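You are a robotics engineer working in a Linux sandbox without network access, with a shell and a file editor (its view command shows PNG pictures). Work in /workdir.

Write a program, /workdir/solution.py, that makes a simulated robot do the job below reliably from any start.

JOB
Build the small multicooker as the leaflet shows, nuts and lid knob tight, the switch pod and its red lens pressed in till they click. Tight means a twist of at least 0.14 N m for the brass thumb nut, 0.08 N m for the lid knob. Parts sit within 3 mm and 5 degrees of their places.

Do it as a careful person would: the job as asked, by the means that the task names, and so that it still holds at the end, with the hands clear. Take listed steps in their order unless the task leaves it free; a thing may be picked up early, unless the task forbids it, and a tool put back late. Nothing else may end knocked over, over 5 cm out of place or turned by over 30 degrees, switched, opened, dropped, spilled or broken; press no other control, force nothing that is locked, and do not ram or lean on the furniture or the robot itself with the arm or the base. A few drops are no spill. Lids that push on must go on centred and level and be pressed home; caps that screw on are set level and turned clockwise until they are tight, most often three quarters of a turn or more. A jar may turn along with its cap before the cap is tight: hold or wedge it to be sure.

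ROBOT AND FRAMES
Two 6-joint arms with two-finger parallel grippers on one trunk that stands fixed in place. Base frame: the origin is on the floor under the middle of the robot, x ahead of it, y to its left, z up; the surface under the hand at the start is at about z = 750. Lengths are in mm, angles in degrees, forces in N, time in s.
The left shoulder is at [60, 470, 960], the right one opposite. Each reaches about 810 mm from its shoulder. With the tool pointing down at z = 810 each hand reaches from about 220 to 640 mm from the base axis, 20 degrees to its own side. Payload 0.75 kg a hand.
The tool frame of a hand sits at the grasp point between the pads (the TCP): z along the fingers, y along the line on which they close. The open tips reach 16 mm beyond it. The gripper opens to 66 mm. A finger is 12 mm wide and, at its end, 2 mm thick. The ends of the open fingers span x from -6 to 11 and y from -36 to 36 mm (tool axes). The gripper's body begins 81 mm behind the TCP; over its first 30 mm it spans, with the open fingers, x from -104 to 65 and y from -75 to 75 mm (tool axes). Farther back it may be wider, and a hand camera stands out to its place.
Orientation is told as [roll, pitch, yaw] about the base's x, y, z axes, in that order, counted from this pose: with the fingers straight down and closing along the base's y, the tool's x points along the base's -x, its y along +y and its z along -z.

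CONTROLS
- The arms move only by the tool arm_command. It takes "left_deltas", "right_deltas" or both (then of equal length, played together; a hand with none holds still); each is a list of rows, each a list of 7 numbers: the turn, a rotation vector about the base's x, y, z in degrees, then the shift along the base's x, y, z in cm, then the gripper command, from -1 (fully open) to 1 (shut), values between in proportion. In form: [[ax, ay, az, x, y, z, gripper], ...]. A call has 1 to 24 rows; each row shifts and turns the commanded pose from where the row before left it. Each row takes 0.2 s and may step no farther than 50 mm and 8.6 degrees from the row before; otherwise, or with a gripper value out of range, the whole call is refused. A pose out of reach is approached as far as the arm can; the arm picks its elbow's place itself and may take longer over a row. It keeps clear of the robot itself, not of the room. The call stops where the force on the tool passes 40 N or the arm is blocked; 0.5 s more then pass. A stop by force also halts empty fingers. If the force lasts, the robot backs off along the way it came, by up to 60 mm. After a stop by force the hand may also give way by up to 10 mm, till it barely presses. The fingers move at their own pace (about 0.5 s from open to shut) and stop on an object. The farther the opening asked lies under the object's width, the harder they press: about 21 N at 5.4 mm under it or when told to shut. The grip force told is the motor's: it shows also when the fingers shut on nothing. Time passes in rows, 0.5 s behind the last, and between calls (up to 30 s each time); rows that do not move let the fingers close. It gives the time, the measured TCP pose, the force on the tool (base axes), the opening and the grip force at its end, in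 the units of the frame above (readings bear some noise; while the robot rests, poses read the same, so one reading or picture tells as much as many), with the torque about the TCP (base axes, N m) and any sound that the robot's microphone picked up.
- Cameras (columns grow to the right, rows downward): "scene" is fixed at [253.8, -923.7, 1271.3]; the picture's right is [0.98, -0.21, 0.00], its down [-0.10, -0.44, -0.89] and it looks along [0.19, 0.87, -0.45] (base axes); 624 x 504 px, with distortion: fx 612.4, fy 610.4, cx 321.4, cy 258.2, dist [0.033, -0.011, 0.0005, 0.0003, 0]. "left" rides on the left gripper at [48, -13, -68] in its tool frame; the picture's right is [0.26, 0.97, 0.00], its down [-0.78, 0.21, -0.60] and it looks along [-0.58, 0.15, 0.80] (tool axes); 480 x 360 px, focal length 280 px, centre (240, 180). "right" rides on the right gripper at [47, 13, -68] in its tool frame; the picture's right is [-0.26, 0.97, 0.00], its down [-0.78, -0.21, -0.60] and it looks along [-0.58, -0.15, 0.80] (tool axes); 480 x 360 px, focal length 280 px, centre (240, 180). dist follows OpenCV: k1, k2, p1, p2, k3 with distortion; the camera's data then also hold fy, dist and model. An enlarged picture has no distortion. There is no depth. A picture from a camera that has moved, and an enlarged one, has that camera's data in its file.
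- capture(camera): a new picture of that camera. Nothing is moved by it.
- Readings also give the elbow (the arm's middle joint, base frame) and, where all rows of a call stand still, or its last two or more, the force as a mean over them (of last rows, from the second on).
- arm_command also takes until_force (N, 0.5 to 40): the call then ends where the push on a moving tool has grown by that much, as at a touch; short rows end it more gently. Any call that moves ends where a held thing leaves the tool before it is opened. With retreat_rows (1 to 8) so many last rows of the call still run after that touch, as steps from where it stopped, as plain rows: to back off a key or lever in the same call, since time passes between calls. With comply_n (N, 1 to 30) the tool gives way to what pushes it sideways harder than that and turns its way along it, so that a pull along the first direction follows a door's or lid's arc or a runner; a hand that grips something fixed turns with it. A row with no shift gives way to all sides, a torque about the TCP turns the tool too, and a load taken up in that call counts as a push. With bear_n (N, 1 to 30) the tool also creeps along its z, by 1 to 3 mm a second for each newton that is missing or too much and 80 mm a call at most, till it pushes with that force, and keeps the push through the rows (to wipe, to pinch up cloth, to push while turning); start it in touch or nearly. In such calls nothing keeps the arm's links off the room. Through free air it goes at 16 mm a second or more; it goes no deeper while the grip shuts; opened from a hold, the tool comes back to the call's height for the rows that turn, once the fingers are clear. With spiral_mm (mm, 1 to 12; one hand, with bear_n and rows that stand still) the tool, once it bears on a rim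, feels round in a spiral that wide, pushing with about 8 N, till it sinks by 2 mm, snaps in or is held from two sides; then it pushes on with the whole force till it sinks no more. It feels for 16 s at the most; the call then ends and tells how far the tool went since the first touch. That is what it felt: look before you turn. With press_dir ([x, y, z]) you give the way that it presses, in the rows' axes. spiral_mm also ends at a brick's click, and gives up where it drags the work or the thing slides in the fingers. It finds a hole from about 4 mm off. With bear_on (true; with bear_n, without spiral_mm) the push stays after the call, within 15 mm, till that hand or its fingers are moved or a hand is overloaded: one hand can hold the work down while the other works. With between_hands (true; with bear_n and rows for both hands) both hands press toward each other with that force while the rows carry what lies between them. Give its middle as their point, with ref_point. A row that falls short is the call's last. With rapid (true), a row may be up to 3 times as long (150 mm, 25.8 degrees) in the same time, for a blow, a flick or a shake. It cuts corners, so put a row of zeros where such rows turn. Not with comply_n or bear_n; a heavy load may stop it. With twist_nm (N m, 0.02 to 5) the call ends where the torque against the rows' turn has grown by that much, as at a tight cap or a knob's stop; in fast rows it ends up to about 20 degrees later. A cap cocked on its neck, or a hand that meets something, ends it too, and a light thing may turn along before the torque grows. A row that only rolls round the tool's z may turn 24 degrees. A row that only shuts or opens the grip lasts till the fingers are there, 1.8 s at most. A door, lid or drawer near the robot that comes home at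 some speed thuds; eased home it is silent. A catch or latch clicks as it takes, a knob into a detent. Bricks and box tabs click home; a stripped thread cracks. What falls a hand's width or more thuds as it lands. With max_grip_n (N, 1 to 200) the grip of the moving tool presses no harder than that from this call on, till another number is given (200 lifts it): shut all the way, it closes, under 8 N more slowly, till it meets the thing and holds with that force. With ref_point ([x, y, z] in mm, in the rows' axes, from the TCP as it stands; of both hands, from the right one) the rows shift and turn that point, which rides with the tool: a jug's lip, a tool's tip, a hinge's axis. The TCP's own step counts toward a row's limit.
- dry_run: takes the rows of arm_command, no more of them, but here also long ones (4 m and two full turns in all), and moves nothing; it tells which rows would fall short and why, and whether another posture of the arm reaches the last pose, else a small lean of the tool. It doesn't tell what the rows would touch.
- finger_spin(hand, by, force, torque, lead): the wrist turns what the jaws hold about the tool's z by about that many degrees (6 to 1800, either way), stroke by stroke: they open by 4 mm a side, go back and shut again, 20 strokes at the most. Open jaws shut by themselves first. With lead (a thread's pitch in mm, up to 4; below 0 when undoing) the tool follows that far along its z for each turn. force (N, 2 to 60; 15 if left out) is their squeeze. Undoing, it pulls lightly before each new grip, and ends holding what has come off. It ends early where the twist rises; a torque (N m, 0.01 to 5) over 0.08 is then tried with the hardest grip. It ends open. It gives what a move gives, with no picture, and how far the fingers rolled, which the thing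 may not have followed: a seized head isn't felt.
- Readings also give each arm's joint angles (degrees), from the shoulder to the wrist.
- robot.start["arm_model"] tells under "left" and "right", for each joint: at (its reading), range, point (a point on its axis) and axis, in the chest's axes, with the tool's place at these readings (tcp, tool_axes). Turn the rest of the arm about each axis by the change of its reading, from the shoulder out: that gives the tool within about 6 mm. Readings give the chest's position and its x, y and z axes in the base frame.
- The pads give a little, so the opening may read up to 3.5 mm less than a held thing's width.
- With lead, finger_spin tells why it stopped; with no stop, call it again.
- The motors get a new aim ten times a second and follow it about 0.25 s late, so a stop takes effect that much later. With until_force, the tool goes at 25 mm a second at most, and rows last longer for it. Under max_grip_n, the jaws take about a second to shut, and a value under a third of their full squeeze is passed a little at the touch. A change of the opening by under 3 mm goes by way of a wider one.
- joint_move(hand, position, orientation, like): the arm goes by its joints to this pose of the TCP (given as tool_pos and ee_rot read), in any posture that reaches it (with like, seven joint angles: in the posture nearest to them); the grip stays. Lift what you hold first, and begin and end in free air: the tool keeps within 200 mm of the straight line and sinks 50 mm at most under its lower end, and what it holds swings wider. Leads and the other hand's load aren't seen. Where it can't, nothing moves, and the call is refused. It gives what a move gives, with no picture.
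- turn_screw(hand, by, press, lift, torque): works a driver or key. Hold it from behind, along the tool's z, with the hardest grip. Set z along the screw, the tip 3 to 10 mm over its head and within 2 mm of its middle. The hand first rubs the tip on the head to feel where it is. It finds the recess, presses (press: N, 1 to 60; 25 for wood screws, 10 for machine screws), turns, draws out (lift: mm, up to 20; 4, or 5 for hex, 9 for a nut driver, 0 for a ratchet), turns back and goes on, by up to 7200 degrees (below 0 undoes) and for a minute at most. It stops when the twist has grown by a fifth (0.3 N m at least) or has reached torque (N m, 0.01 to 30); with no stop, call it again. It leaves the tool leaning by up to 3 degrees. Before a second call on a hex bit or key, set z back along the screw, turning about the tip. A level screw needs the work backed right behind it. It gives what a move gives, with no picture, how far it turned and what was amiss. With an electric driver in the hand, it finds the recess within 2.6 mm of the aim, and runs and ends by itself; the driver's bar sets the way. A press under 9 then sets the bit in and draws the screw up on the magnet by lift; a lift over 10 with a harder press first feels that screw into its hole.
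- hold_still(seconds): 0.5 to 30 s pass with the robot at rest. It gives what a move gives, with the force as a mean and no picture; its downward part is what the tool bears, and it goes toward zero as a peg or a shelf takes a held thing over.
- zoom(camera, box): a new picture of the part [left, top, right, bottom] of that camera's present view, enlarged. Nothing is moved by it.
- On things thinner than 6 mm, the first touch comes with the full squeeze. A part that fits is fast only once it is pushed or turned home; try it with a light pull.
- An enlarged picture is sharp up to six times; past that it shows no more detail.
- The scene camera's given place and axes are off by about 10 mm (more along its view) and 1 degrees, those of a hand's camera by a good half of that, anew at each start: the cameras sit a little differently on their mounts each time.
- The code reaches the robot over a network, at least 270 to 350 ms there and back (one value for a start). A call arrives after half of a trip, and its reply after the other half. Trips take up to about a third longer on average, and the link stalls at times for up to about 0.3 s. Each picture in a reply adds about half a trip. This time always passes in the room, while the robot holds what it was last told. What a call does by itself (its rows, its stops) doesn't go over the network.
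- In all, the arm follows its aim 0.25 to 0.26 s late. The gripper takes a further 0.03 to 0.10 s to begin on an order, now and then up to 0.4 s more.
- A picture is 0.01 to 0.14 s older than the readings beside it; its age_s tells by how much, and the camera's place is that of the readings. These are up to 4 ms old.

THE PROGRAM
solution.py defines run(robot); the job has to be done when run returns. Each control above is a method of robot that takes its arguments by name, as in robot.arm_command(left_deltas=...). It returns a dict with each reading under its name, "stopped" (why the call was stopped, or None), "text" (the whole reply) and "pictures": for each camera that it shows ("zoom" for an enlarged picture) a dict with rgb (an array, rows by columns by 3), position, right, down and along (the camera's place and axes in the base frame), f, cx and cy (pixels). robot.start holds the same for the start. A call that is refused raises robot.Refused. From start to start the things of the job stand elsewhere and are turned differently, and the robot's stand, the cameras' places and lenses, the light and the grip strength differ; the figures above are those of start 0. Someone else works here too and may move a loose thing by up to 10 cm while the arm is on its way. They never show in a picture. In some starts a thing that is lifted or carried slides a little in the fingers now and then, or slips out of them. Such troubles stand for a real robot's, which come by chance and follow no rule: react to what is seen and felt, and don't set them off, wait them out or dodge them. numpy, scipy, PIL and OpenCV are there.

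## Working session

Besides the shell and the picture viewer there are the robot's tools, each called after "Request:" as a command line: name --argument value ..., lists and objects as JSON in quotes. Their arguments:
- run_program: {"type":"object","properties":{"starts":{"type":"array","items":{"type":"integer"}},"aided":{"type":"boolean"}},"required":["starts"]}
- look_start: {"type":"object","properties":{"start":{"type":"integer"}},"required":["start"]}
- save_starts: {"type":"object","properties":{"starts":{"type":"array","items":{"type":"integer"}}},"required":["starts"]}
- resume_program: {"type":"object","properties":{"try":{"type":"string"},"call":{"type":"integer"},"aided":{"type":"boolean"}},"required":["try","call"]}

Start 0 reads:
time_s: 0.0
left_tool_pos: [400.0, 237.1, 1032.1]
left_ee_rot: [0.6, 1.0, -0.2]
left_contact_force: [0.6, 0.5, 0.4]
left_wrist_torque: [-0.02, 0.03, 0.03]
left_opening: 66.2
left_grasp_force: 0.1
left_joint angles: [34.4, 11.1, 0.0, 81.0, 0.1, 89.1, 34.1]
left_elbow: [157.9, 403.7, 1241.2]
right_tool_pos: [385.7, -157.5, 976.8]
right_ee_rot: [-0.9, 0.8, 0.3]
right_contact_force: [-0.4, -0.1, -0.3]
right_wrist_torque: [0.0, -0.05, -0.01]
right_opening: 66.0
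right_grasp_force: 0.1
right_joint angles: [43.8, 20.1, 0.0, 78.5, 0.0, 82.6, 43.5]
right_elbow: [174.4, -359.7, 1222.9]
chest position: [-0.1, 0.0, 960.1]
chest axes: [[1.0, -0.0002, 0.0], [0.0002, 1.0, 0.0], [0.0, 0.0, 1.0]]
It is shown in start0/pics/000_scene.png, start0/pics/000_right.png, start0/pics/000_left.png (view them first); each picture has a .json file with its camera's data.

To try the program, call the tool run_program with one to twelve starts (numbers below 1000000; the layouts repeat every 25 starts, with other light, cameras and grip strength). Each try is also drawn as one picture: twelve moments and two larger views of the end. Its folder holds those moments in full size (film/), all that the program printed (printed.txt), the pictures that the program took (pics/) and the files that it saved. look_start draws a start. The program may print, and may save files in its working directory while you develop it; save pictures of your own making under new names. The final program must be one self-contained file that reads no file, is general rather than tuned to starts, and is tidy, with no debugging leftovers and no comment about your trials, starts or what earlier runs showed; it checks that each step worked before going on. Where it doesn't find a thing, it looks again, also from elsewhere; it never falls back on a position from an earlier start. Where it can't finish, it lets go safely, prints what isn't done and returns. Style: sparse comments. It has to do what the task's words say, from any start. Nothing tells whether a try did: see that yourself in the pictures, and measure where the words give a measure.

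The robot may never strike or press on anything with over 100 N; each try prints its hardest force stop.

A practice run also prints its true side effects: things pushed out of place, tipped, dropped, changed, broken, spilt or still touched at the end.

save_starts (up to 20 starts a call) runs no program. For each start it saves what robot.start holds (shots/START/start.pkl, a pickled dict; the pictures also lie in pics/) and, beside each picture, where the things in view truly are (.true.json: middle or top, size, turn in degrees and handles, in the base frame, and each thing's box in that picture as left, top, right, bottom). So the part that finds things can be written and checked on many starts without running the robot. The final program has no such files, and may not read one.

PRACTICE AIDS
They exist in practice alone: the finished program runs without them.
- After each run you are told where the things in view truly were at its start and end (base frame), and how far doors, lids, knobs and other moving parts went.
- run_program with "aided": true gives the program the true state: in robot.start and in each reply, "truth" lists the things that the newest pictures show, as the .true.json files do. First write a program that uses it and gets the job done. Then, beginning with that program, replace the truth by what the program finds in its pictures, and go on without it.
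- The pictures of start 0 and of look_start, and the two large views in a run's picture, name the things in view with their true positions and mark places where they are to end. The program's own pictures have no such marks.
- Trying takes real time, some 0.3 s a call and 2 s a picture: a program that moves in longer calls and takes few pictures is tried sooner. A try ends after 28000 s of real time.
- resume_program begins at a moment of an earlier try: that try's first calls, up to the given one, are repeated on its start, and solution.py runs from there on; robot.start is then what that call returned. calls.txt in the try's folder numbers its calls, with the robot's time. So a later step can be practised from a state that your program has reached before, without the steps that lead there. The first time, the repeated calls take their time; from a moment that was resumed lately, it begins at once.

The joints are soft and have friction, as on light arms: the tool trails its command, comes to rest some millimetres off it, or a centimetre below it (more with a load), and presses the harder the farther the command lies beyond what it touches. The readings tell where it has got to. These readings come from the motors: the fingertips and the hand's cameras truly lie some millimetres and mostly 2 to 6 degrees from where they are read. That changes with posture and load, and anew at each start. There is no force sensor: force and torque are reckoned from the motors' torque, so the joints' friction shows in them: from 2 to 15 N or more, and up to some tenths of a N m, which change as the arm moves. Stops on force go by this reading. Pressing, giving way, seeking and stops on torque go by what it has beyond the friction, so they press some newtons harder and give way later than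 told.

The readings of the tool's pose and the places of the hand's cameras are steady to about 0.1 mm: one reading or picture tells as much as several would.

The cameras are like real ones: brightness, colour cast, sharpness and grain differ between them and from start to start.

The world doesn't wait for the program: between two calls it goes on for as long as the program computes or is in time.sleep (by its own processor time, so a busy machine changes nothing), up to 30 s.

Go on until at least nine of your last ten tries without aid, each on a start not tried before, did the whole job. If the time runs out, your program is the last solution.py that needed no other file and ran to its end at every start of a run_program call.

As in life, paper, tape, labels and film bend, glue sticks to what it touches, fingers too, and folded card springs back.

```bash
cd /workdir; ls -laR . | head -50; nproc; free -g; python3 -c "import cv2, scipy, numpy; print(cv2.__version__, scipy.__version__, numpy.__version__)"; for f in start0/pics/*.json; do echo $f; cat $f; echo; done
```

```text
.:
total 16
drwxr-xr-x  4 agent agent 4096 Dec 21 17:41 .
drwxr-xr-x 22 root  root  4096 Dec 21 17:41 ..
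drwxr-xr-x  2 agent agent 4096 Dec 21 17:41 pics
drwxr-xr-x  3 agent agent 4096 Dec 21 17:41 start0

./pics:
total 8
drwxr-xr-x 2 agent agent 4096 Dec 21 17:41 .
drwxr-xr-x 4 agent agent 4096 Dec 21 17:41 ..

./start0:
total 12
drwxr-xr-x 3 agent agent 4096 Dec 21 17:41 .
drwxr-xr-x 4 agent agent 4096 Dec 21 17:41 ..
drwxr-xr-x 2 agent agent 4096 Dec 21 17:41 pics

./start0/pics:
total 900
drwxr-xr-x 2 agent agent   4096 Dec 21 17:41 .
drwxr-xr-x 3 agent agent   4096 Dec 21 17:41 ..
-rw-r--r-- 1 agent agent    196 Jan  1  1970 000_left.json
-rw-r--r-- 1 agent agent 247938 Jan  1  1970 000_left.png
-rw-r--r-- 1 agent agent    198 Jan  1  1970 000_right.json
-rw-r--r-- 1 agent agent 219928 Jan  1  1970 000_right.png
-rw-r--r-- 1 agent agent    272 Jan  1  1970 000_scene.json
-rw-r--r-- 1 agent agent 429585 Jan  1  1970 000_scene.png
2
               total        used        free      shared  buff/cache   available
Mem:               3           0           3           0           0           3
Swap:              0           0           0
4.12.0 1.16.1 2.3.5
start0/pics/000_left.json
{"position": [352.9, 224.0, 1101.6], "right": [-0.2523, 0.9675, 0.0139], "down": [0.7862, 0.1967, 0.5859], "along": [0.5641, 0.1588, -0.8103], "f": 279.8, "cx": 240.0, "cy": 180.0, "age_s": 0.092}
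start0/pics/000_right.json
{"position": [338.7, -143.2, 1044.2], "right": [0.251, 0.9678, -0.0184], "down": [0.7847, -0.1924, 0.5892], "along": [0.5668, -0.1624, -0.8077], "f": 279.8, "cx": 240.0, "cy": 180.0, "age_s": 0.089}
start0/pics/000_scene.json
{"position": [253.8, -923.7, 1271.3], "right": [0.9777, -0.2101, 0.0], "down": [-0.0951, -0.4427, -0.8916], "along": [0.1873, 0.8717, -0.4528], "f": 612.4, "cx": 321.4, "cy": 258.2, "fy": 610.4, "dist": [0.033, -0.011, 0.0005, 0.0003, 0], "model": "radial", "age_s": 0.08}
```

View /workdir/start0/pics/000_scene.png

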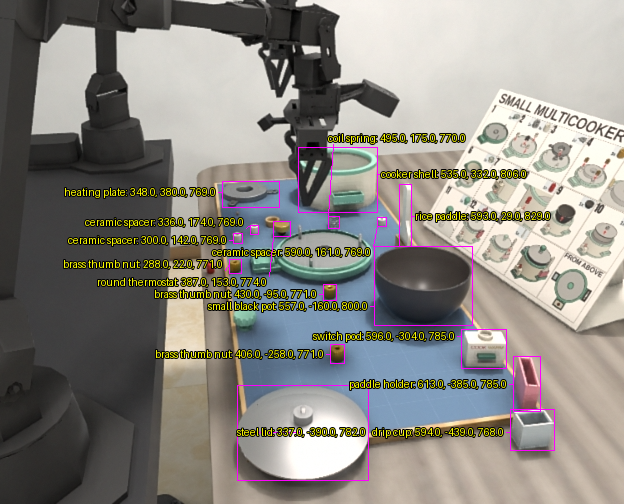

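View /workdir/start0/pics/000_right.png

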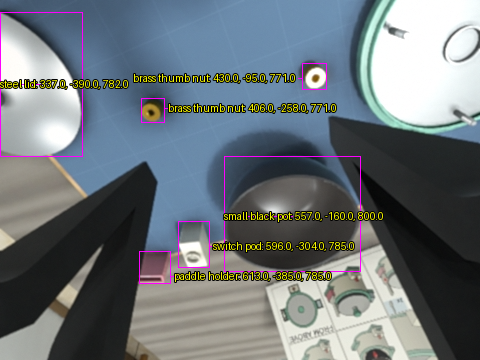

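View /workdir/start0/pics/000_left.png

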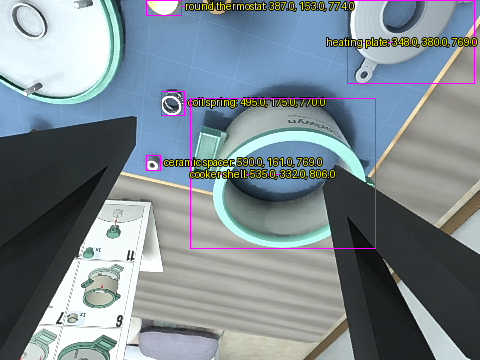

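Request:
save_starts --starts '[0,1,2,3,4,5,6,7,8,9,10,11]'

```text
shots/0: start.pkl, pics/000_scene.true.json, pics/000_right.true.json, pics/000_left.true.json
shots/1: start.pkl, pics/000_scene.true.json, pics/000_right.true.json, pics/000_left.true.json
shots/2: start.pkl, pics/000_scene.true.json, pics/000_right.true.json, pics/000_left.true.json
shots/3: start.pkl, pics/000_scene.true.json, pics/000_right.true.json, pics/000_left.true.json
shots/4: start.pkl, pics/000_scene.true.json, pics/000_right.true.json, pics/000_left.true.json
shots/5: start.pkl, pics/000_scene.true.json, pics/000_right.true.json, pics/000_left.true.json
shots/6: start.pkl, pics/000_scene.true.json, pics/000_right.true.json, pics/000_left.true.json
shots/7: start.pkl, pics/000_scene.true.json, pics/000_right.true.json, pics/000_left.true.json
shots/8: start.pkl, pics/000_scene.true.json, pics/000_right.true.json, pics/000_left.true.json
shots/9: start.pkl, pics/000_scene.true.json, pics/000_right.true.json, pics/000_left.true.json
shots/10: start.pkl, pics/000_scene.true.json, pics/000_right.true.json, pics/000_left.true.json
shots/11: start.pkl, pics/000_scene.true.json, pics/000_right.true.json, pics/000_left.true.json
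```

```bash
cd /workdir; cat > solution.py <<'E'
from PIL import Image
def run(robot):
    print({k:v for k,v in robot.start.items() if k not in('pictures',)})
    for i,b in enumerate([[420,80,624,245],[420,190,624,355],[470,90,580,180],[520,100,624,190],[440,140,550,230],[500,160,610,250],[420,190,530,280],[480,220,590,310],[520,240,624,330]]):
        r=robot.zoom(camera='scene',box=b)
        print(r['text'])
E
```

```text
(no output)
```

Request:
run_program --starts '[0]' --aided true

```text
start 0: the program ran to its end; ended at 5 s after 9 calls; force stops 0; side effects: none; picture: runs/002_start0/film.png
truly, at the start (base frame, mm): ceramic spacer middle [336.0, 174.0, 769.0], turned -58.0 degrees; ceramic spacer middle [300.0, 142.0, 769.0], turned -96.0 degrees; ceramic spacer middle [590.0, 161.0, 769.0], turned 115.0 degrees; coil spring middle [495.0, 175.0, 770.0], turned 6.0 degrees; heating plate middle [348.0, 380.0, 769.0], turned -90.0 degrees; round thermostat middle [387.0, 153.0, 774.0], turned 61.0 degrees; cooker shell middle [535.0, 332.0, 806.0], turned -90.0 degrees; small black pot middle [557.0, -160.0, 800.0], turned -166.0 degrees; steel lid middle [337.0, -390.0, 782.0], turned -115.0 degrees; drip cup middle [594.0, -439.0, 768.0], turned -92.0 degrees; paddle holder middle [613.0, -385.0, 785.0], turned -19.0 degrees; rice paddle middle [593.0, 29.0, 829.0], turned -90.0 degrees; brass thumb nut middle [430.0, -95.0, 771.0], turned 12.0 degrees; brass thumb nut middle [288.0, 22.0, 771.0], turned -64.0 degrees; brass thumb nut middle [406.0, -258.0, 771.0], turned 176.0 degrees; switch pod middle [596.0, -304.0, 785.0], turned -12.0 degrees
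truly, at the end (base frame, mm): ceramic spacer middle [336.0, 174.0, 769.0], turned -58.0 degrees; ceramic spacer middle [300.0, 142.0, 769.0], turned -96.0 degrees; ceramic spacer middle [590.0, 161.0, 769.0], turned 115.0 degrees; coil spring middle [495.0, 175.0, 770.0], turned 6.0 degrees; heating plate middle [348.0, 380.0, 769.0], turned -90.0 degrees; round thermostat middle [387.0, 153.0, 774.0], turned 61.0 degrees; cooker shell middle [535.0, 332.0, 806.0], turned -90.0 degrees; small black pot middle [557.0, -160.0, 800.0], turned -166.0 degrees; steel lid middle [337.0, -390.0, 782.0], turned -115.0 degrees; drip cup middle [594.0, -439.0, 768.0], turned -92.0 degrees; paddle holder middle [613.0, -385.0, 785.0], turned -19.0 degrees; rice paddle middle [593.0, 29.0, 829.0], turned -90.0 degrees; brass thumb nut middle [430.0, -95.0, 771.0], turned 12.0 degrees; brass thumb nut middle [288.0, 22.0, 771.0], turned -64.0 degrees; brass thumb nut middle [406.0, -258.0, 771.0], turned 176.0 degrees; switch pod middle [596.0, -304.0, 785.0], turned -12.0 degrees
35.0], 'yaw': -90.0, 'tilt': 1, 'foot_top_z': [762.0, 897.0]}, {'name': 'brass thumb nut', 'centre': [430.0, -95.0, 771.0], 'size': [20.0, 19.0, 18.0], 'yaw': 12.0, 'tilt': 0, 'foot_top_z': [762.0, 780.0]}, {'name': 'brass thumb nut', 'centre': [288.0, 22.0, 771.0], 'size': [20.0, 19.0, 18.0], 'yaw': -64.0, 'tilt': 0, 'foot_top_z': [762.0, 780.0]}, {'name': 'brass thumb nut', 'centre': [406.0, -258.0, 771.0], 'size': [20.0, 19.0, 18.0], 'yaw': 176.0, 'tilt': 0, 'foot_top_z': [762.0, 780.0]}, {'name': 'switch pod', 'centre': [596.0, -304.0, 785.0], 'size': [50.0, 35.0, 46.0], 'yaw': -12.0, 'tilt': 0, 'foot_top_z': [762.0, 808.0]}], 'arm_model': {'left': {'at': [34.38, 11.1, 0.0, 81.01, 0.09, 89.09, 34.11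], 'range': [[-175.0, 175.0], [-104.0, 70.0], [0.0, 0.0], [2.0, 178.0], [-175.0, 175.0], [-105.0, 126.0], [-175.0, 175.0]], 'point': [[60.0, 470.0, -48.0], [60.0, 470.0, 0.0], [60.0, 470.0, 0.0], [155.9, 404.4, 282.9], [320.8, 291.6, 275.6], [403.3, 235.1, 271.9], [401.4, 236.2, 167.2]], 'axis': [[0.0, 0.0, -1.0], [0.5646, 0.8253, 0.0], [0.0, 0.0, 0.0], [0.5646, 0.8253, 0.0], [-0.8248, 0.5642, 0.0367], [0.5646, 0.8254, -0.0016], [0.0181, -0.0105, 0.9998]], 'slides': [False, False, False, False, False, False, False], 'tcp': [399.8, 237.2, 72.2], 'tool_axes': [[-0.9998, 0.0038, 0.0174], [0.004, 0.9999, 0.0104], [-0.0173, 0.0105, -0.9998]]}, 'right': {'at': [43.83, 20.11, 0.0, 78.51, -0.02, 82.61, 43.52], 'range': [[-175.0, 175.0], [-104.0, 70.0], [0.0, 0.0], [2.0, 178.0], [-175.0, 175.0], [-105.0, 126.0], [-175.0, 175.0]], 'point': [[60.0, -470.0, -48.1], [60.0, -470.0, 0.0], [60.0, -470.0, 0.0], [174.7, -359.8, 261.2], [317.4, -222.9, 231.3], [388.7, -154.4, 216.3], [387.1, -156.0, 111.6]], 'axis': [[0.0, 0.0, 1.0], [-0.6926, 0.7214, 0.0], [0.0, 0.0, 0.0], [-0.6926, 0.7214, 0.0], [0.7132, 0.6847, -0.1499], [-0.6926, 0.7213, -0.0004], [-0.0152, -0.0152, -0.9998]], 'slides': [False, False, False, False, False, False, False], 'tcp': [385.7, -157.4, 16.6], 'tool_axes': [[-0.9999, -0.0046, 0.0145], [-0.0048, 0.9999, -0.0151], [-0.0144, -0.0152, -0.9998]]}}}
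3.05 times; it has an f, cx and cy of its own
3.04 times; it has an f, cx and cy of its own
5.58 times; it has an f, cx and cy of its own
5.59 times; it has an f, cx and cy of its own
5.58 times; it has an f, cx and cy of its own
5.59 times; it has an f, cx and cy of its own
5.58 times; it has an f, cx and cy of its own
5.58 times; it has an f, cx and cy of its own
5.59 times; it has an f, cx and cy of its own
```

```bash
cd /workdir; ls runs/002_start0 runs/002_start0/*; cat shots/0/pics/000_scene.true.json; echo; head -c 2500 runs/002_start0/printed.txt; cat runs/002_start0/calls.txt
```

```text
runs/002_start0/calls.txt
runs/002_start0/film.png
runs/002_start0/printed.txt
runs/002_start0/solution.py

runs/002_start0:
calls.txt
film
film.png
pics
printed.txt
solution.py

runs/002_start0/film:
00_0s.png
01_0s.png
02_0s.png
03_0s.png
04_0s.png
05_0s.png
06_5s.png
07_5s.png
08_5s.png
09_5s.png
10_5s.png
11_5s.png

runs/002_start0/pics:
000_left.json
000_left.png
000_right.json
000_right.png
000_scene.json
000_scene.png
001_zoom.json
001_zoom.png
002_zoom.json
002_zoom.png
003_zoom.json
003_zoom.png
004_zoom.json
004_zoom.png
005_zoom.json
005_zoom.png
006_zoom.json
006_zoom.png
007_zoom.json
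007_zoom.png
008_zoom.json
008_zoom.png
009_zoom.json
009_zoom.png
{"time_s": 0.0, "things": [{"name": "ceramic spacer", "centre": [336.0, 174.0, 769.0], "size": [15.0, 15.0, 14.0], "yaw": -58.0, "tilt": 0, "foot_top_z": [762.0, 776.0], "box": [250, 225, 258, 234]}, {"name": "ceramic spacer", "centre": [300.0, 142.0, 769.0], "size": [15.0, 15.0, 14.0], "yaw": -96.0, "tilt": 0, "foot_top_z": [762.0, 776.0], "box": [233, 233, 242, 243]}, {"name": "ceramic spacer", "centre": [590.0, 161.0, 769.0], "size": [15.0, 15.0, 14.0], "yaw": 115.0, "tilt": 0, "foot_top_z": [762.0, 776.0], "box": [377, 217, 386, 226]}, {"name": "coil spring", "centre": [495.0, 175.0, 770.0], "size": [24.0, 23.0, 16.0], "yaw": 6.0, "tilt": 0, "foot_top_z": [762.0, 778.0], "box": [328, 216, 339, 228]}, {"name": "heating plate", "centre": [348.0, 380.0, 769.0], "size": [133.0, 123.0, 14.0], "yaw": -90.0, "tilt": 0, "foot_top_z": [762.0, 776.0], "box": [222, 181, 279, 207]}, {"name": "round thermostat", "centre": [387.0, 153.0, 774.0], "size": [32.0, 32.0, 24.0], "yaw": 61.0, "tilt": 0, "foot_top_z": [762.0, 785.0], "box": [273, 221, 290, 236]}, {"name": "cooker shell", "centre": [535.0, 332.0, 806.0], "size": [233.0, 169.0, 88.0], "yaw": -90.0, "tilt": 0, "foot_top_z": [762.0, 850.0], "box": [298, 147, 377, 212]}, {"name": "small black pot", "centre": [557.0, -160.0, 800.0], "size": [143.0, 143.0, 76.0], "yaw": -166.0, "tilt": 0, "foot_top_z": [762.0, 838.0], "box": [374, 246, 472, 325]}, {"name": "steel lid", "centre": [337.0, -390.0, 782.0], "size": [150.0, 150.0, 41.0], "yaw": -115.0, "tilt": 0, "foot_top_z": [762.0, 803.0], "box": [237, 385, 368, 480]}, {"name": "drip cup", "centre": [594.0, -439.0, 768.0], "size": [24.0, 36.0, 36.0], "yaw": -92.0, "tilt": 0, "foot_top_z": [750.0, 786.0], "box": [510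, 409, 554, 450]}, {"name": "paddle holder", "centre": [613.0, -385.0, 785.0], "size": [16.0, 56.0, 46.0], "yaw": -19.0, "tilt": 0, "foot_top_z": [762.0, 808.0], "box": [513, 356, 540, 411]}, {"name": "rice paddle", "centre": [593.0, 29.0, 829.0], "size": [46.0, 8.0, 135.0], "yaw": -90.0, "tilt": 1, "foot_top_z": [762.0, 897.0], "box": [399, 184, 411, 246]}, {"name": "brass thumb nut", "centre": [430.0, -95.0, 771.0], "size": [20.0, 19.0, 18.0], "yaw": 12.0, "tilt": 0, "foot_top_z": [762.0, 780.0], "box": [323, 284, 336, 300]}, {"name": "brass thumb nut", "centre": [288.0, 22.0, 771.0], "size": [20.0, 19.0, 18.0], "yaw": -64.0, "tilt": 0, "foot_top_z": [762.0, 780.0], "box": [229, 259, 241, 273]}, {"name": "brass thumb nut", "centre": [406.0, -258.0, 771.0], "size": [20.0, 19.0, 18.0], "yaw": 176.0, "tilt": 0, "foot_top_z": [762.0, 780.0], "box": [330, 344, 344, 363]}, {"name": "switch pod", "centre": [596.0, -304.0, 785.0], "size": [50.0, 35.0, 46.0], "yaw": -12.0, "tilt": 0, "foot_top_z": [762.0, 808.0], "box": [461, 329, 506, 368]}]}
{'stopped': None, 'text': 'time_s: 0.0\nleft_tool_pos: [400.0, 237.1, 1032.1]\nleft_ee_rot: [0.6, 1.0, -0.2]\nleft_contact_force: [0.6, 0.5, 0.4]\nleft_wrist_torque: [-0.02, 0.03, 0.03]\nleft_opening: 66.2\nleft_grasp_force: 0.1\nleft_joint angles: [34.4, 11.1, 0.0, 81.0, 0.1, 89.1, 34.1]\nleft_elbow: [157.9, 403.7, 1241.2]\nright_tool_pos: [385.7, -157.5, 976.8]\nright_ee_rot: [-0.9, 0.8, 0.3]\nright_contact_force: [-0.4, -0.1, -0.3]\nright_wrist_torque: [0.0, -0.05, -0.01]\nright_opening: 66.0\nright_grasp_force: 0.1\nright_joint angles: [43.8, 20.1, 0.0, 78.5, 0.0, 82.6, 43.5]\nright_elbow: [174.4, -359.7, 1222.9]\nchest position: [-0.1, 0.0, 960.1]\nchest axes: [[1.0, -0.0002, 0.0], [0.0002, 1.0, 0.0], [0.0, 0.0, 1.0]]', 'time_s': 0.0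, 'left_tool_pos': [400.0, 237.1, 1032.1], 'left_ee_rot': [0.6, 1.0, -0.2], 'left_contact_force': [0.6, 0.5, 0.4], 'left_wrist_torque': [-0.02, 0.03, 0.03], 'left_opening': 66.2, 'left_grasp_force': 0.1, 'left_joint angles': [34.4, 11.1, 0.0, 81.0, 0.1, 89.1, 34.1], 'left_elbow': [157.9, 403.7, 1241.2], 'right_tool_pos': [385.7, -157.5, 976.8], 'right_ee_rot': [-0.9, 0.8, 0.3], 'right_contact_force': [-0.4, -0.1, -0.3], 'right_wrist_torque': [0.0, -0.05, -0.01], 'right_opening': 66.0, 'right_grasp_force': 0.1, 'right_joint angles': [43.8, 20.1, 0.0, 78.5, 0.0, 82.6, 43.5], 'right_elbow': [174.4, -359.7, 1222.9], 'chest position': [-0.1, 0.0, 960.1], 'chest axes': [[1.0, -0.0002, 0.0], [0.0002, 1.0, 0.0], [0.0, 0.0, 1.0]], 'truth': [{'name': 'ceramic spacer', 'centre': [336.0, 174.0, 769.0], 'size': [15.0, 15.0, 14.0], 'yaw': -58.0, 'tilt': 0, 'foot_top_z': [762.0, 776.0]}, {'name': 'ceramic spacer', 'centre': [300.0, 142.0, 769.0], 'size': [15.0, 15.0, 14.0], 'yaw': -96.0, 'tilt': 0, 'foot_top_z': [762.0, 776.0]}, {'name': 'ceramic spacer', 'centre': [590.0, 161.0, 769.0], 'size': [15.0, 15.0, 14.0], 'yaw': 115.0, 'tilt': 0, 'foot_top_z': [762.0, 776.0]}, {'name': 'coil spring', 'centre': [495.0, 175.0, 770.0], 'size': [24.0, 23.0, 16.0], 'yaw': 6.0, 'tilt': 0, 'foot_top_z': [762.0, 778.0]}, {'name': 'heating plate', 'centre': [348.0, 380.0, 769.0], 'size': [133.0, 123.0, 14.0], 'yaw': -90.0, 'tilt': 0, 'foot_top_z': [762.0, 776.0]}, {'name': 'round thermostat', 'centre': [387.0, 153.0, 774.0], 'size': [32.0, 32.0, 24.0], 'yaw': 61.0, 'tilt': 0, 'foot_top_z': [762.0, 785.0]}, {'name': 'cooker shell', 'centre': [535.0, 332.0, 806.0], 'size': [233.0, 169.0, 88.0], 'yaw': -90.0, 'tilt': 0, 'foot_top_z': [762.0, 850.0]}, {'nam1 0.2 s zoom
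2 0.8 s zoom
3 1.4 s zoom
4 2.0 s zoom
5 2.6 s zoom
6 3.1 s zoom
7 3.6 s zoom
8 4.1 s zoom
9 4.6 s zoom
```

View /workdir/runs/002_start0/pics/001_zoom.png

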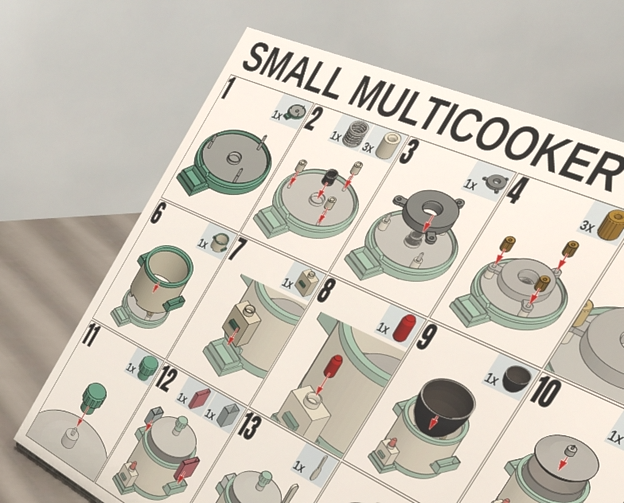

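View /workdir/runs/002_start0/pics/002_zoom.png

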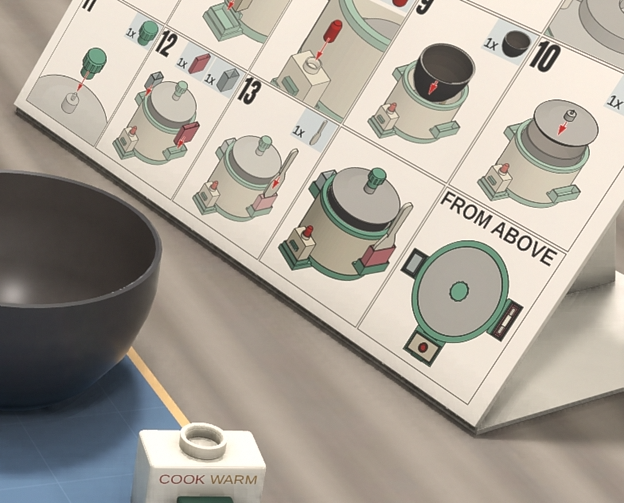

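View /workdir/runs/002_start0/film.png

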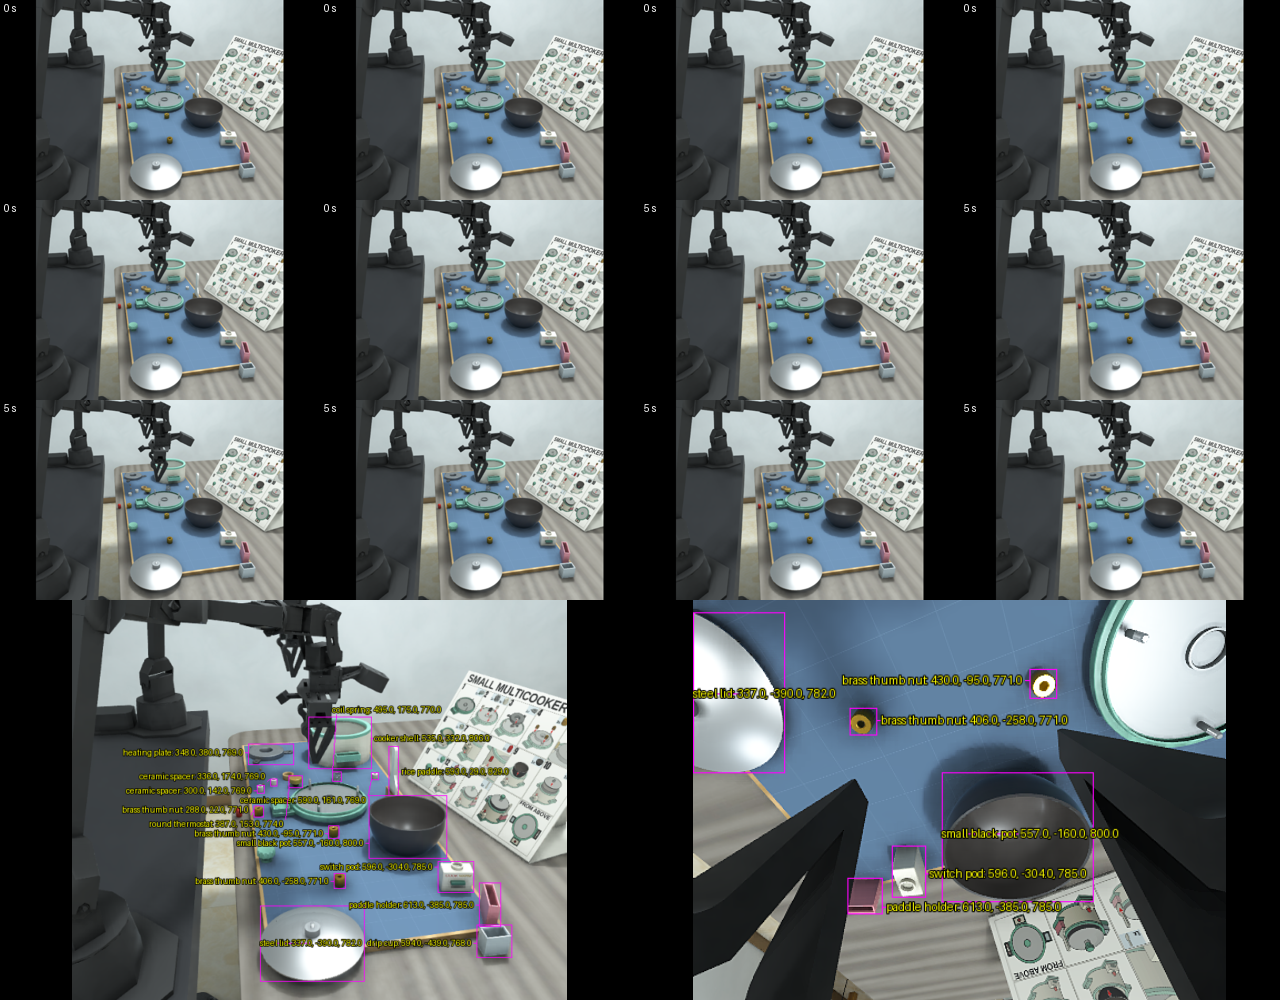

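```bash
cd /workdir; mkdir -p tools tmp; cat > tools/mont.py <<'E'
import sys
from PIL import Image, ImageDraw
def mont(files, out, cols=3, w=None, labels=None):
    ims=[Image.open(f).convert('RGB') if isinstance(f,str) else Image.fromarray(f) for f in files]
    if w: ims=[i.resize((w,int(i.height*w/i.width)),Image.LANCZOS) for i in ims]
    W=max(i.width for i in ims);H=max(i.height for i in ims)
    rows=(len(ims)+cols-1)//cols
    M=Image.new('RGB',(W*cols,H*rows))
    d=ImageDraw.Draw(M)
    for k,i in enumerate(ims):
        M.paste(i,(k%cols*W,k//cols*H))
        t=labels[k] if labels else (files[k].split('/')[-1][:-4] if isinstance(files[k],str) else str(k))
        d.rectangle([k%cols*W,k//cols*H,k%cols*W+6*len(t)+4,k//cols*H+12],fill=(0,0,0))
        d.text((k%cols*W+2,k//cols*H),t,fill=(255,255,0))
    M.save(out)
if __name__=='__main__':
    mont(sys.argv[4:],sys.argv[1],int(sys.argv[2]),int(sys.argv[3]) or None)
E
python3 tools/mont.py tmp/m.png 3 0 shots/{1,2,3,4,5,6}/pics/000_scene.png
python3 - <<'E'
import pickle,json
for s in range(12):
    d=pickle.load(open(f'shots/{s}/start.pkl','rb'))
    T={}
    for c in ('scene','left','right'):
        for t in json.load(open(f'shots/{s}/pics/000_{c}.true.json'))['things']:
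            T[(t['name'],tuple(t['centre']))]=t
    print(s,d['left_tool_pos'],d['right_tool_pos'],d['chest position'],d['pictures']['scene']['position'])
    print('   ','; '.join(f"{k[0].split()[-1]} {int(k[1][0])},{int(k[1][1])},{int(k[1][2])} y{int(t['yaw'])}" for k,t in sorted(T.items())))
E
```

```text
0 [400.0, 237.1, 1032.1] [385.7, -157.5, 976.8] [-0.1, 0.0, 960.1] [ 253.8 -923.7 1271.3]
    nut 288,22,771 y-64; nut 406,-258,771 y176; nut 430,-95,771 y12; spacer 300,142,769 y-96; spacer 336,174,769 y-58; spacer 590,161,769 y115; spring 495,175,770 y6; shell 535,332,806 y-90; cup 594,-439,768 y-92; plate 348,380,769 y-90; holder 613,-385,785 y-19; paddle 593,29,829 y-90; thermostat 387,153,774 y61; pot 557,-160,800 y-166; lid 337,-390,782 y-115; pod 596,-304,785 y-12
1 [343.6, 81.2, 997.5] [362.5, -206.8, 1000.5] [-0.2, 0.0, 960.0] [ 166.   917.  1172.6]
    nut 327,18,771 y28; nut 344,104,771 y-52; nut 545,-403,771 y-168; spacer 293,-115,757 y77; spacer 298,87,757 y-76; spacer 418,103,769 y-144; spring 299,162,761 y85; shell 649,217,806 y94; cup 719,-365,768 y-57; plate 457,385,769 y-115; holder 652,-449,785 y-15; paddle 643,-21,829 y-90; thermostat 496,135,774 y164; pot 590,-225,800 y-90; lid 410,-397,782 y14; pod 698,-121,773 y89
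2 [318.9, 152.8, 1024.5] [338.2, -99.7, 1000.7] [0.1, -0.0, 959.8] [  -9.4  934.1 1180.7]
    nut 369,-98,771 y-170; spacer 304,196,769 y47; spacer 358,261,769 y-90; spacer 415,278,769 y120; spring 475,236,770 y179; shell 517,446,806 y-113; cup 619,-265,768 y25; plate 298,439,769 y-170; knob 498,-331,774 y67; holder 607,-322,779 y-116; lens 398,-63,772 y176; paddle 543,79,829 y-90; thermostat 207,250,762 y100; pot 536,-100,800 y6; lid 305,-342,782 y114; pod 452,-244,785 y-112
3 [325.1, 138.5, 1018.4] [271.3, -99.5, 1058.9] [0.1, 0.1, 959.9] [ 127.7 -927.9 1112.8]
    nut 245,-167,760 y82; nut 257,8,759 y165; nut 346,-199,771 y57; spacer 261,159,757 y101; spacer 350,273,769 y32; spacer 586,153,769 y160; spring 243,268,758 y-110; shell 526,322,806 y-99; cup 432,-180,780 y-164; plate 323,394,769 y-69; holder 567,-48,785 y175; paddle 593,29,829 y-90; thermostat 650,148,762 y7; pot 588,-204,800 y-80; lid 355,-325,782 y-90; pod 610,-425,781 y90
4 [394.6, 471.3, 1033.6] [403.5, -446.5, 1008.3] [0.0, 0.0, 959.9] [-140.4 -925.5 1290.2]
    nut 314,-291,771 y180; nut 421,-501,771 y149; spacer 255,99,769 y63; spacer 345,-34,769 y-107; spring 368,79,770 y167; shell 527,162,806 y-79; cup 613,-239,768 y65; plate 293,260,769 y-65; knob 539,-98,774 y5; holder 631,-432,773 y-22; lens 575,-529,772 y124; paddle 543,-171,829 y-90; thermostat 362,20,774 y-57; pot 475,-353,800 y-79; lid 293,-565,782 y65; pod 632,-538,773 y170
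5 [340.5, 243.4, 1100.6] [345.2, -64.6, 975.7] [-0.1, -0.0, 960.0] [ 268.7 -933.5 1104.3]
    nut 294,-97,759 y126; nut 482,-171,771 y47; nut 540,-247,771 y-16; spacer 331,131,769 y-147; spacer 434,323,769 y23; spacer 578,194,769 y45; spring 503,206,770 y-47; shell 637,359,806 y83; cup 711,-344,768 y8; plate 398,430,769 y-90; holder 408,-207,785 y67; paddle 643,79,829 y-90; thermostat 697,198,762 y122; pot 590,-125,800 y-90; lid 408,-372,781 y95; pod 617,-410,773 y-141
6 [289.0, 3.9, 1034.5] [446.8, -327.8, 1037.6] [0.1, -0.1, 960.0] [  35.4 -330.1 2224.5]
    nut 222,-314,771 y-72; nut 346,-313,771 y60; nut 489,-533,760 y-1; spacer 206,71,757 y-167; spacer 452,66,769 y102; spacer 504,-73,769 y-71; spring 411,50,770 y14; shell 509,201,806 y-169; cup 319,-216,780 y-38; plate 263,295,769 y-178; holder 609,-470,773 y136; paddle 543,-71,829 y-90; thermostat 244,113,774 y106; pot 453,-319,800 y-98; lid 312,-530,780 y-165; pod 606,-311,779 y0
7 [286.5, 41.3, 1043.6] [431.8, -377.9, 1036.4] [0.1, 0.1, 960.1] [  206.3 -1054.4  1308.8]
    nut 250,-244,760 y-88; nut 446,-281,771 y-99; nut 653,-316,759 y-94; spacer 250,291,757 y-32; spacer 614,57,769 y59; spacer 651,37,757 y-139; spring 626,-58,770 y-92; shell 587,226,806 y97; cup 637,-533,768 y-177; plate 370,265,769 y140; holder 524,-400,785 y-32; paddle 593,-71,829 y-90; thermostat 387,64,774 y83; pot 551,-259,800 y87; lid 375,-523,781 y137; pod 615,-415,785 y-77
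8 [344.9, 73.2, 975.7] [343.3, -240.3, 1086.9] [0.2, 0.1, 959.9] [ 201.4  843.3 1099.5]
    nut 341,-93,771 y-17; nut 455,-377,771 y47; nut 573,-450,771 y36; spacer 303,39,757 y28; spacer 307,-158,757 y-90; spacer 307,-10,757 y115; spring 653,-49,770 y-1; shell 621,246,806 y-180; cup 518,-549,780 y-101; plate 361,320,769 y72; holder 703,-480,779 y114; paddle 643,-121,829 y-90; thermostat 545,99,774 y-27; pot 644,-320,800 y-5; lid 375,-517,782 y20; pod 724,-196,773 y24
9 [276.7, 84.3, 1065.6] [349.3, -228.9, 1026.5] [-0.1, -0.0, 959.9] [  42.  -812.3 1182.4]
    nut 347,-176,759 y176; nut 354,-232,759 y-62; nut 398,-231,771 y43; spacer 352,-9,757 y27; spacer 360,-130,757 y176; spacer 513,270,769 y-113; spring 341,296,758 y-162; shell 702,391,806 y-165; cup 645,-362,780 y92; plate 423,437,769 y174; holder 695,-408,785 y12; paddle 693,29,829 y-90; thermostat 665,-34,774 y18; pot 657,-176,800 y-169; lid 459,-361,782 y-87; pod 607,-448,773 y-75
10 [329.0, 129.0, 1011.7] [325.9, -134.8, 999.1] [0.0, 0.1, 960.1] [  68.4  848.2 1296.1]
    nut 327,-172,771 y75; nut 328,-39,771 y147; nut 532,-32,771 y29; spacer 287,309,757 y-180; spacer 302,94,757 y77; spacer 544,207,769 y-132; spring 480,203,770 y-78; shell 652,392,806 y-92; cup 435,-121,780 y79; plate 460,383,769 y34; holder 652,-332,785 y-131; paddle 643,79,829 y-90; thermostat 335,199,774 y-64; pot 638,-106,800 y96; lid 379,-300,782 y-27; pod 538,-324,785 y-67
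11 [394.7, 471.2, 1027.3] [279.0, -354.1, 1034.5] [-0.2, 0.0, 959.8] [  205.6 -1036.5  1293.6]
    nut 244,-265,771 y-41; nut 291,-6,771 y-97; nut 489,-471,771 y68; spacer 196,-128,757 y-80; spacer 236,-43,769 y-152; spacer 375,-264,769 y97; spring 207,-90,758 y-161; shell 519,150,806 y-95; cup 472,-602,762 y117; plate 281,252,769 y-144; holder 411,-439,785 y-173; paddle 543,-121,829 y-90; thermostat 632,-116,762 y-145; pot 490,-325,800 y-90; lid 305,-475,782 y-90; pod 616,-350,773 y72
```

View /workdir/tmp/m.png

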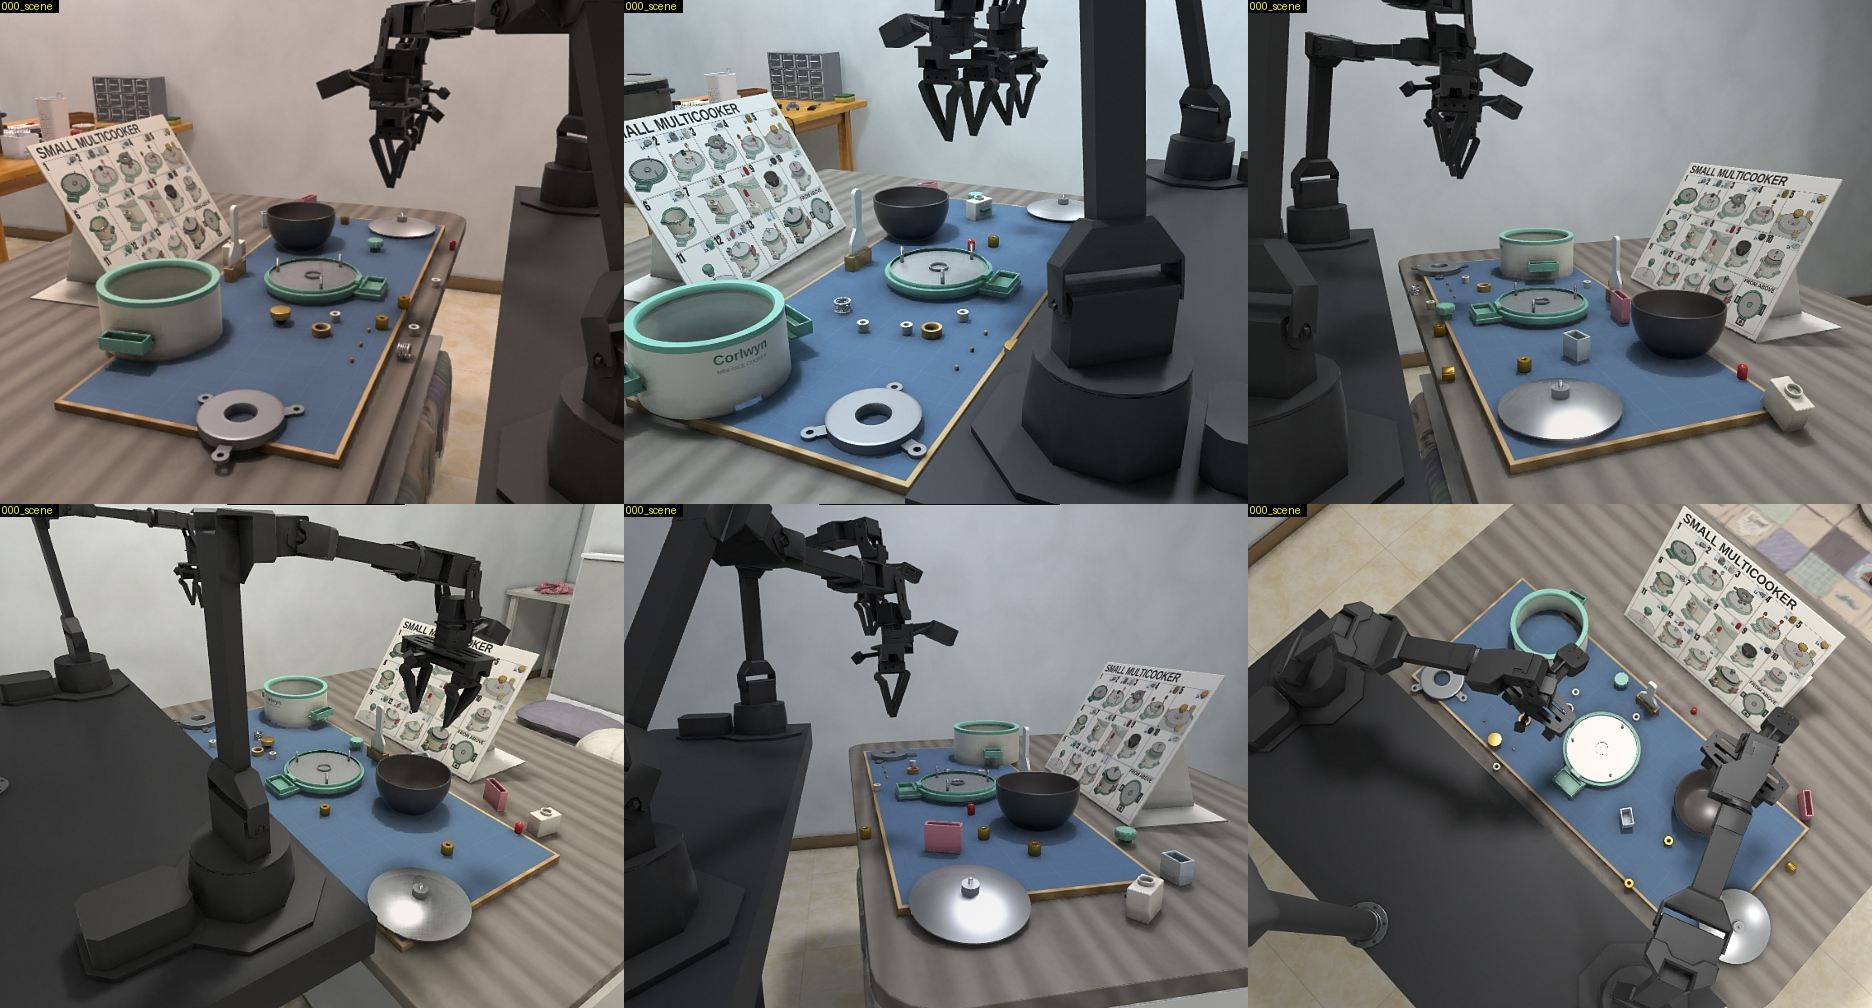

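```bash
cd /workdir; cat > tools/tr.py <<'E'
import json
def truth(s):
    T={}
    for c in ('scene','left','right'):
        for t in json.load(open(f'/workdir/shots/{s}/pics/000_{c}.true.json'))['things']:
            T[(t['name'],tuple(t['centre']))]=t
    return list(T.values())
E
python3 - <<'E'
import sys; sys.path.insert(0,'tools')
from tr import truth
sz={}
for s in range(12):
    for t in truth(s):
        sz.setdefault(t['name'],set()).add(tuple(t['size']))
        ex={k:v for k,v in t.items() if k not in('name','centre','size','yaw','tilt','foot_top_z','box')}
        if t['tilt']>2 or ex: print(s,t['name'],t['centre'],t['size'],t['yaw'],'tilt',t['tilt'],t['foot_top_z'],ex)
for k,v in sz.items(): print(k,v)
E
```

```text
1 coil spring [299.0, 162.0, 761.0] [24.0, 23.0, 16.0] 85.0 tilt 90 [745.0, 778.0] {}
2 paddle holder [607.0, -322.0, 779.0] [16.0, 56.0, 46.0] -116.0 tilt 14 [750.0, 808.0] {}
3 brass thumb nut [245.0, -167.0, 760.0] [20.0, 19.0, 18.0] 82.0 tilt 90 [747.0, 772.0] {}
3 switch pod [610.0, -425.0, 781.0] [50.0, 35.0, 46.0] 90.0 tilt 22 [750.0, 811.0] {}
5 steel lid [408.0, -372.0, 781.0] [150.0, 150.0, 41.0] 95.0 tilt 9 [747.0, 814.0] {}
6 steel lid [312.0, -530.0, 780.0] [150.0, 150.0, 41.0] -165.0 tilt 8 [746.0, 813.0] {}
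6 brass thumb nut [489.0, -533.0, 760.0] [20.0, 19.0, 18.0] -1.0 tilt 90 [746.0, 773.0] {}
6 switch pod [606.0, -311.0, 779.0] [50.0, 35.0, 46.0] 0.0 tilt 15 [750.0, 807.0] {}
7 steel lid [375.0, -523.0, 781.0] [150.0, 150.0, 41.0] 137.0 tilt 9 [743.0, 818.0] {}
7 brass thumb nut [250.0, -244.0, 760.0] [20.0, 19.0, 18.0] -88.0 tilt 90 [747.0, 772.0] {}
8 ceramic spacer [307.0, -158.0, 757.0] [15.0, 15.0, 14.0] -90.0 tilt 90 [750.0, 765.0] {}
8 paddle holder [703.0, -480.0, 779.0] [16.0, 56.0, 46.0] 114.0 tilt 16 [750.0, 809.0] {}
10 ceramic spacer [287.0, 309.0, 757.0] [15.0, 15.0, 14.0] -180.0 tilt 180 [750.0, 764.0] {}
11 drip cup [472.0, -602.0, 762.0] [24.0, 36.0, 36.0] 117.0 tilt 90 [750.0, 774.0] {}
ceramic spacer {(15.0, 15.0, 14.0)}
coil spring {(24.0, 23.0, 16.0)}
heating plate {(133.0, 123.0, 14.0)}
round thermostat {(32.0, 32.0, 24.0)}
cooker shell {(233.0, 169.0, 88.0)}
small black pot {(143.0, 143.0, 76.0)}
steel lid {(150.0, 150.0, 41.0)}
drip cup {(24.0, 36.0, 36.0)}
paddle holder {(16.0, 56.0, 46.0)}
rice paddle {(46.0, 8.0, 135.0)}
brass thumb nut {(20.0, 19.0, 18.0)}
switch pod {(50.0, 35.0, 46.0)}
pilot lens {(14.0, 14.0, 21.0)}
lid knob {(34.0, 34.0, 25.0)}
```

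```bash
cd /workdir; cat > tools/base0.py <<'E'
import time
import numpy as np
from scipy.spatial.transform import Rotation as Rot
R0=np.diag([-1.,1,-1])
def Rof(e): return Rot.from_euler('xyz',e,degrees=True).as_matrix()@R0
def eul(R): return Rot.from_matrix(R@R0).as_euler('xyz',degrees=True)
class X:
    def __init__(s,robot):
        s.r=robot; s.last=robot.start; s.g={'left':-1,'right':-1}
    def pose(s,h): return np.array(s.last[h+'_tool_pos']),Rof(s.last[h+'_ee_rot'])
    def cmd(s,**k):
        t=time.time(); s.last=s.r.arm_command(**k); s.dt=time.time()-t; return s.last
    def go(s,h,p,e=None,g=None,step=40,**k):
        p0,Rr=s.pose(h)
        if g is not None: s.g[h]=g
        d=np.array(p,float)-p0
        w=Rot.from_matrix(Rof(e)@Rr.T).as_rotvec(degrees=True) if e is not None else np.zeros(3)
        n=int(max(1,np.ceil(np.linalg.norm(d)/step),np.ceil(np.linalg.norm(w)/8)))
        rows=[[*(w/n),*(d/n/10),s.g[h]]]*n
        for i in range(0,n,24): r=s.cmd(**{h+'_deltas':[list(map(float,x)) for x in rows[i:i+24]]},**k)
        print('go',h,np.round(p,1),e,'->',r[h+'_tool_pos'],r[h+'_ee_rot'],r[h+'_contact_force'],r['stopped'],'t',r['time_s'],'real %.1f'%s.dt,list(r['pictures']))
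        return r
E
cat tools/base0.py > solution.py; cat >> solution.py <<'E'
def run(robot):
    x=X(robot)
    r=x.go('left',[400,237,1032]); print(r['text']); print([k for k in r])
    for i in range(3):
        r=x.cmd(left_deltas=[[0,0,0,0,0,0,-1]]); print(r['left_tool_pos'],r['left_ee_rot'],r['time_s'])
    for i in range(6):
        r=x.cmd(left_deltas=[[0,0,0,0.1,0,0,-1]]); print(r['left_tool_pos'],r['left_ee_rot'],r['time_s'])
    for i in range(6):
        r=x.cmd(left_deltas=[[0,0,0,0,0,0.1,-1]]); print(r['left_tool_pos'],r['left_ee_rot'],r['time_s'])
    x.go('right',[400,-300,1000],[0,0,0])
    x.go('left',[560,30,960],[0,-20,0])
    x.go('left',[560,30,960],[0,-20,0])
    t=time.time(); r=robot.capture(camera='left'); print('cap',time.time()-t,r['text'],list(r))
    for b in ([0,0,240,180],[240,0,480,180],[120,90,360,270]):
        t=time.time(); r=robot.zoom(camera='left',box=b); print('zoom',time.time()-t,r['text'],{k:(v.shape if k=='rgb' else v) for k,v in r['pictures']['zoom'].items()})
    r=robot.hold_still(seconds=0.5); print(r['text'])
    r=robot.dry_run(left_deltas=[[0,0,0,30,0,0,-1]]); print(r)
E
```

```text
(no output)
```

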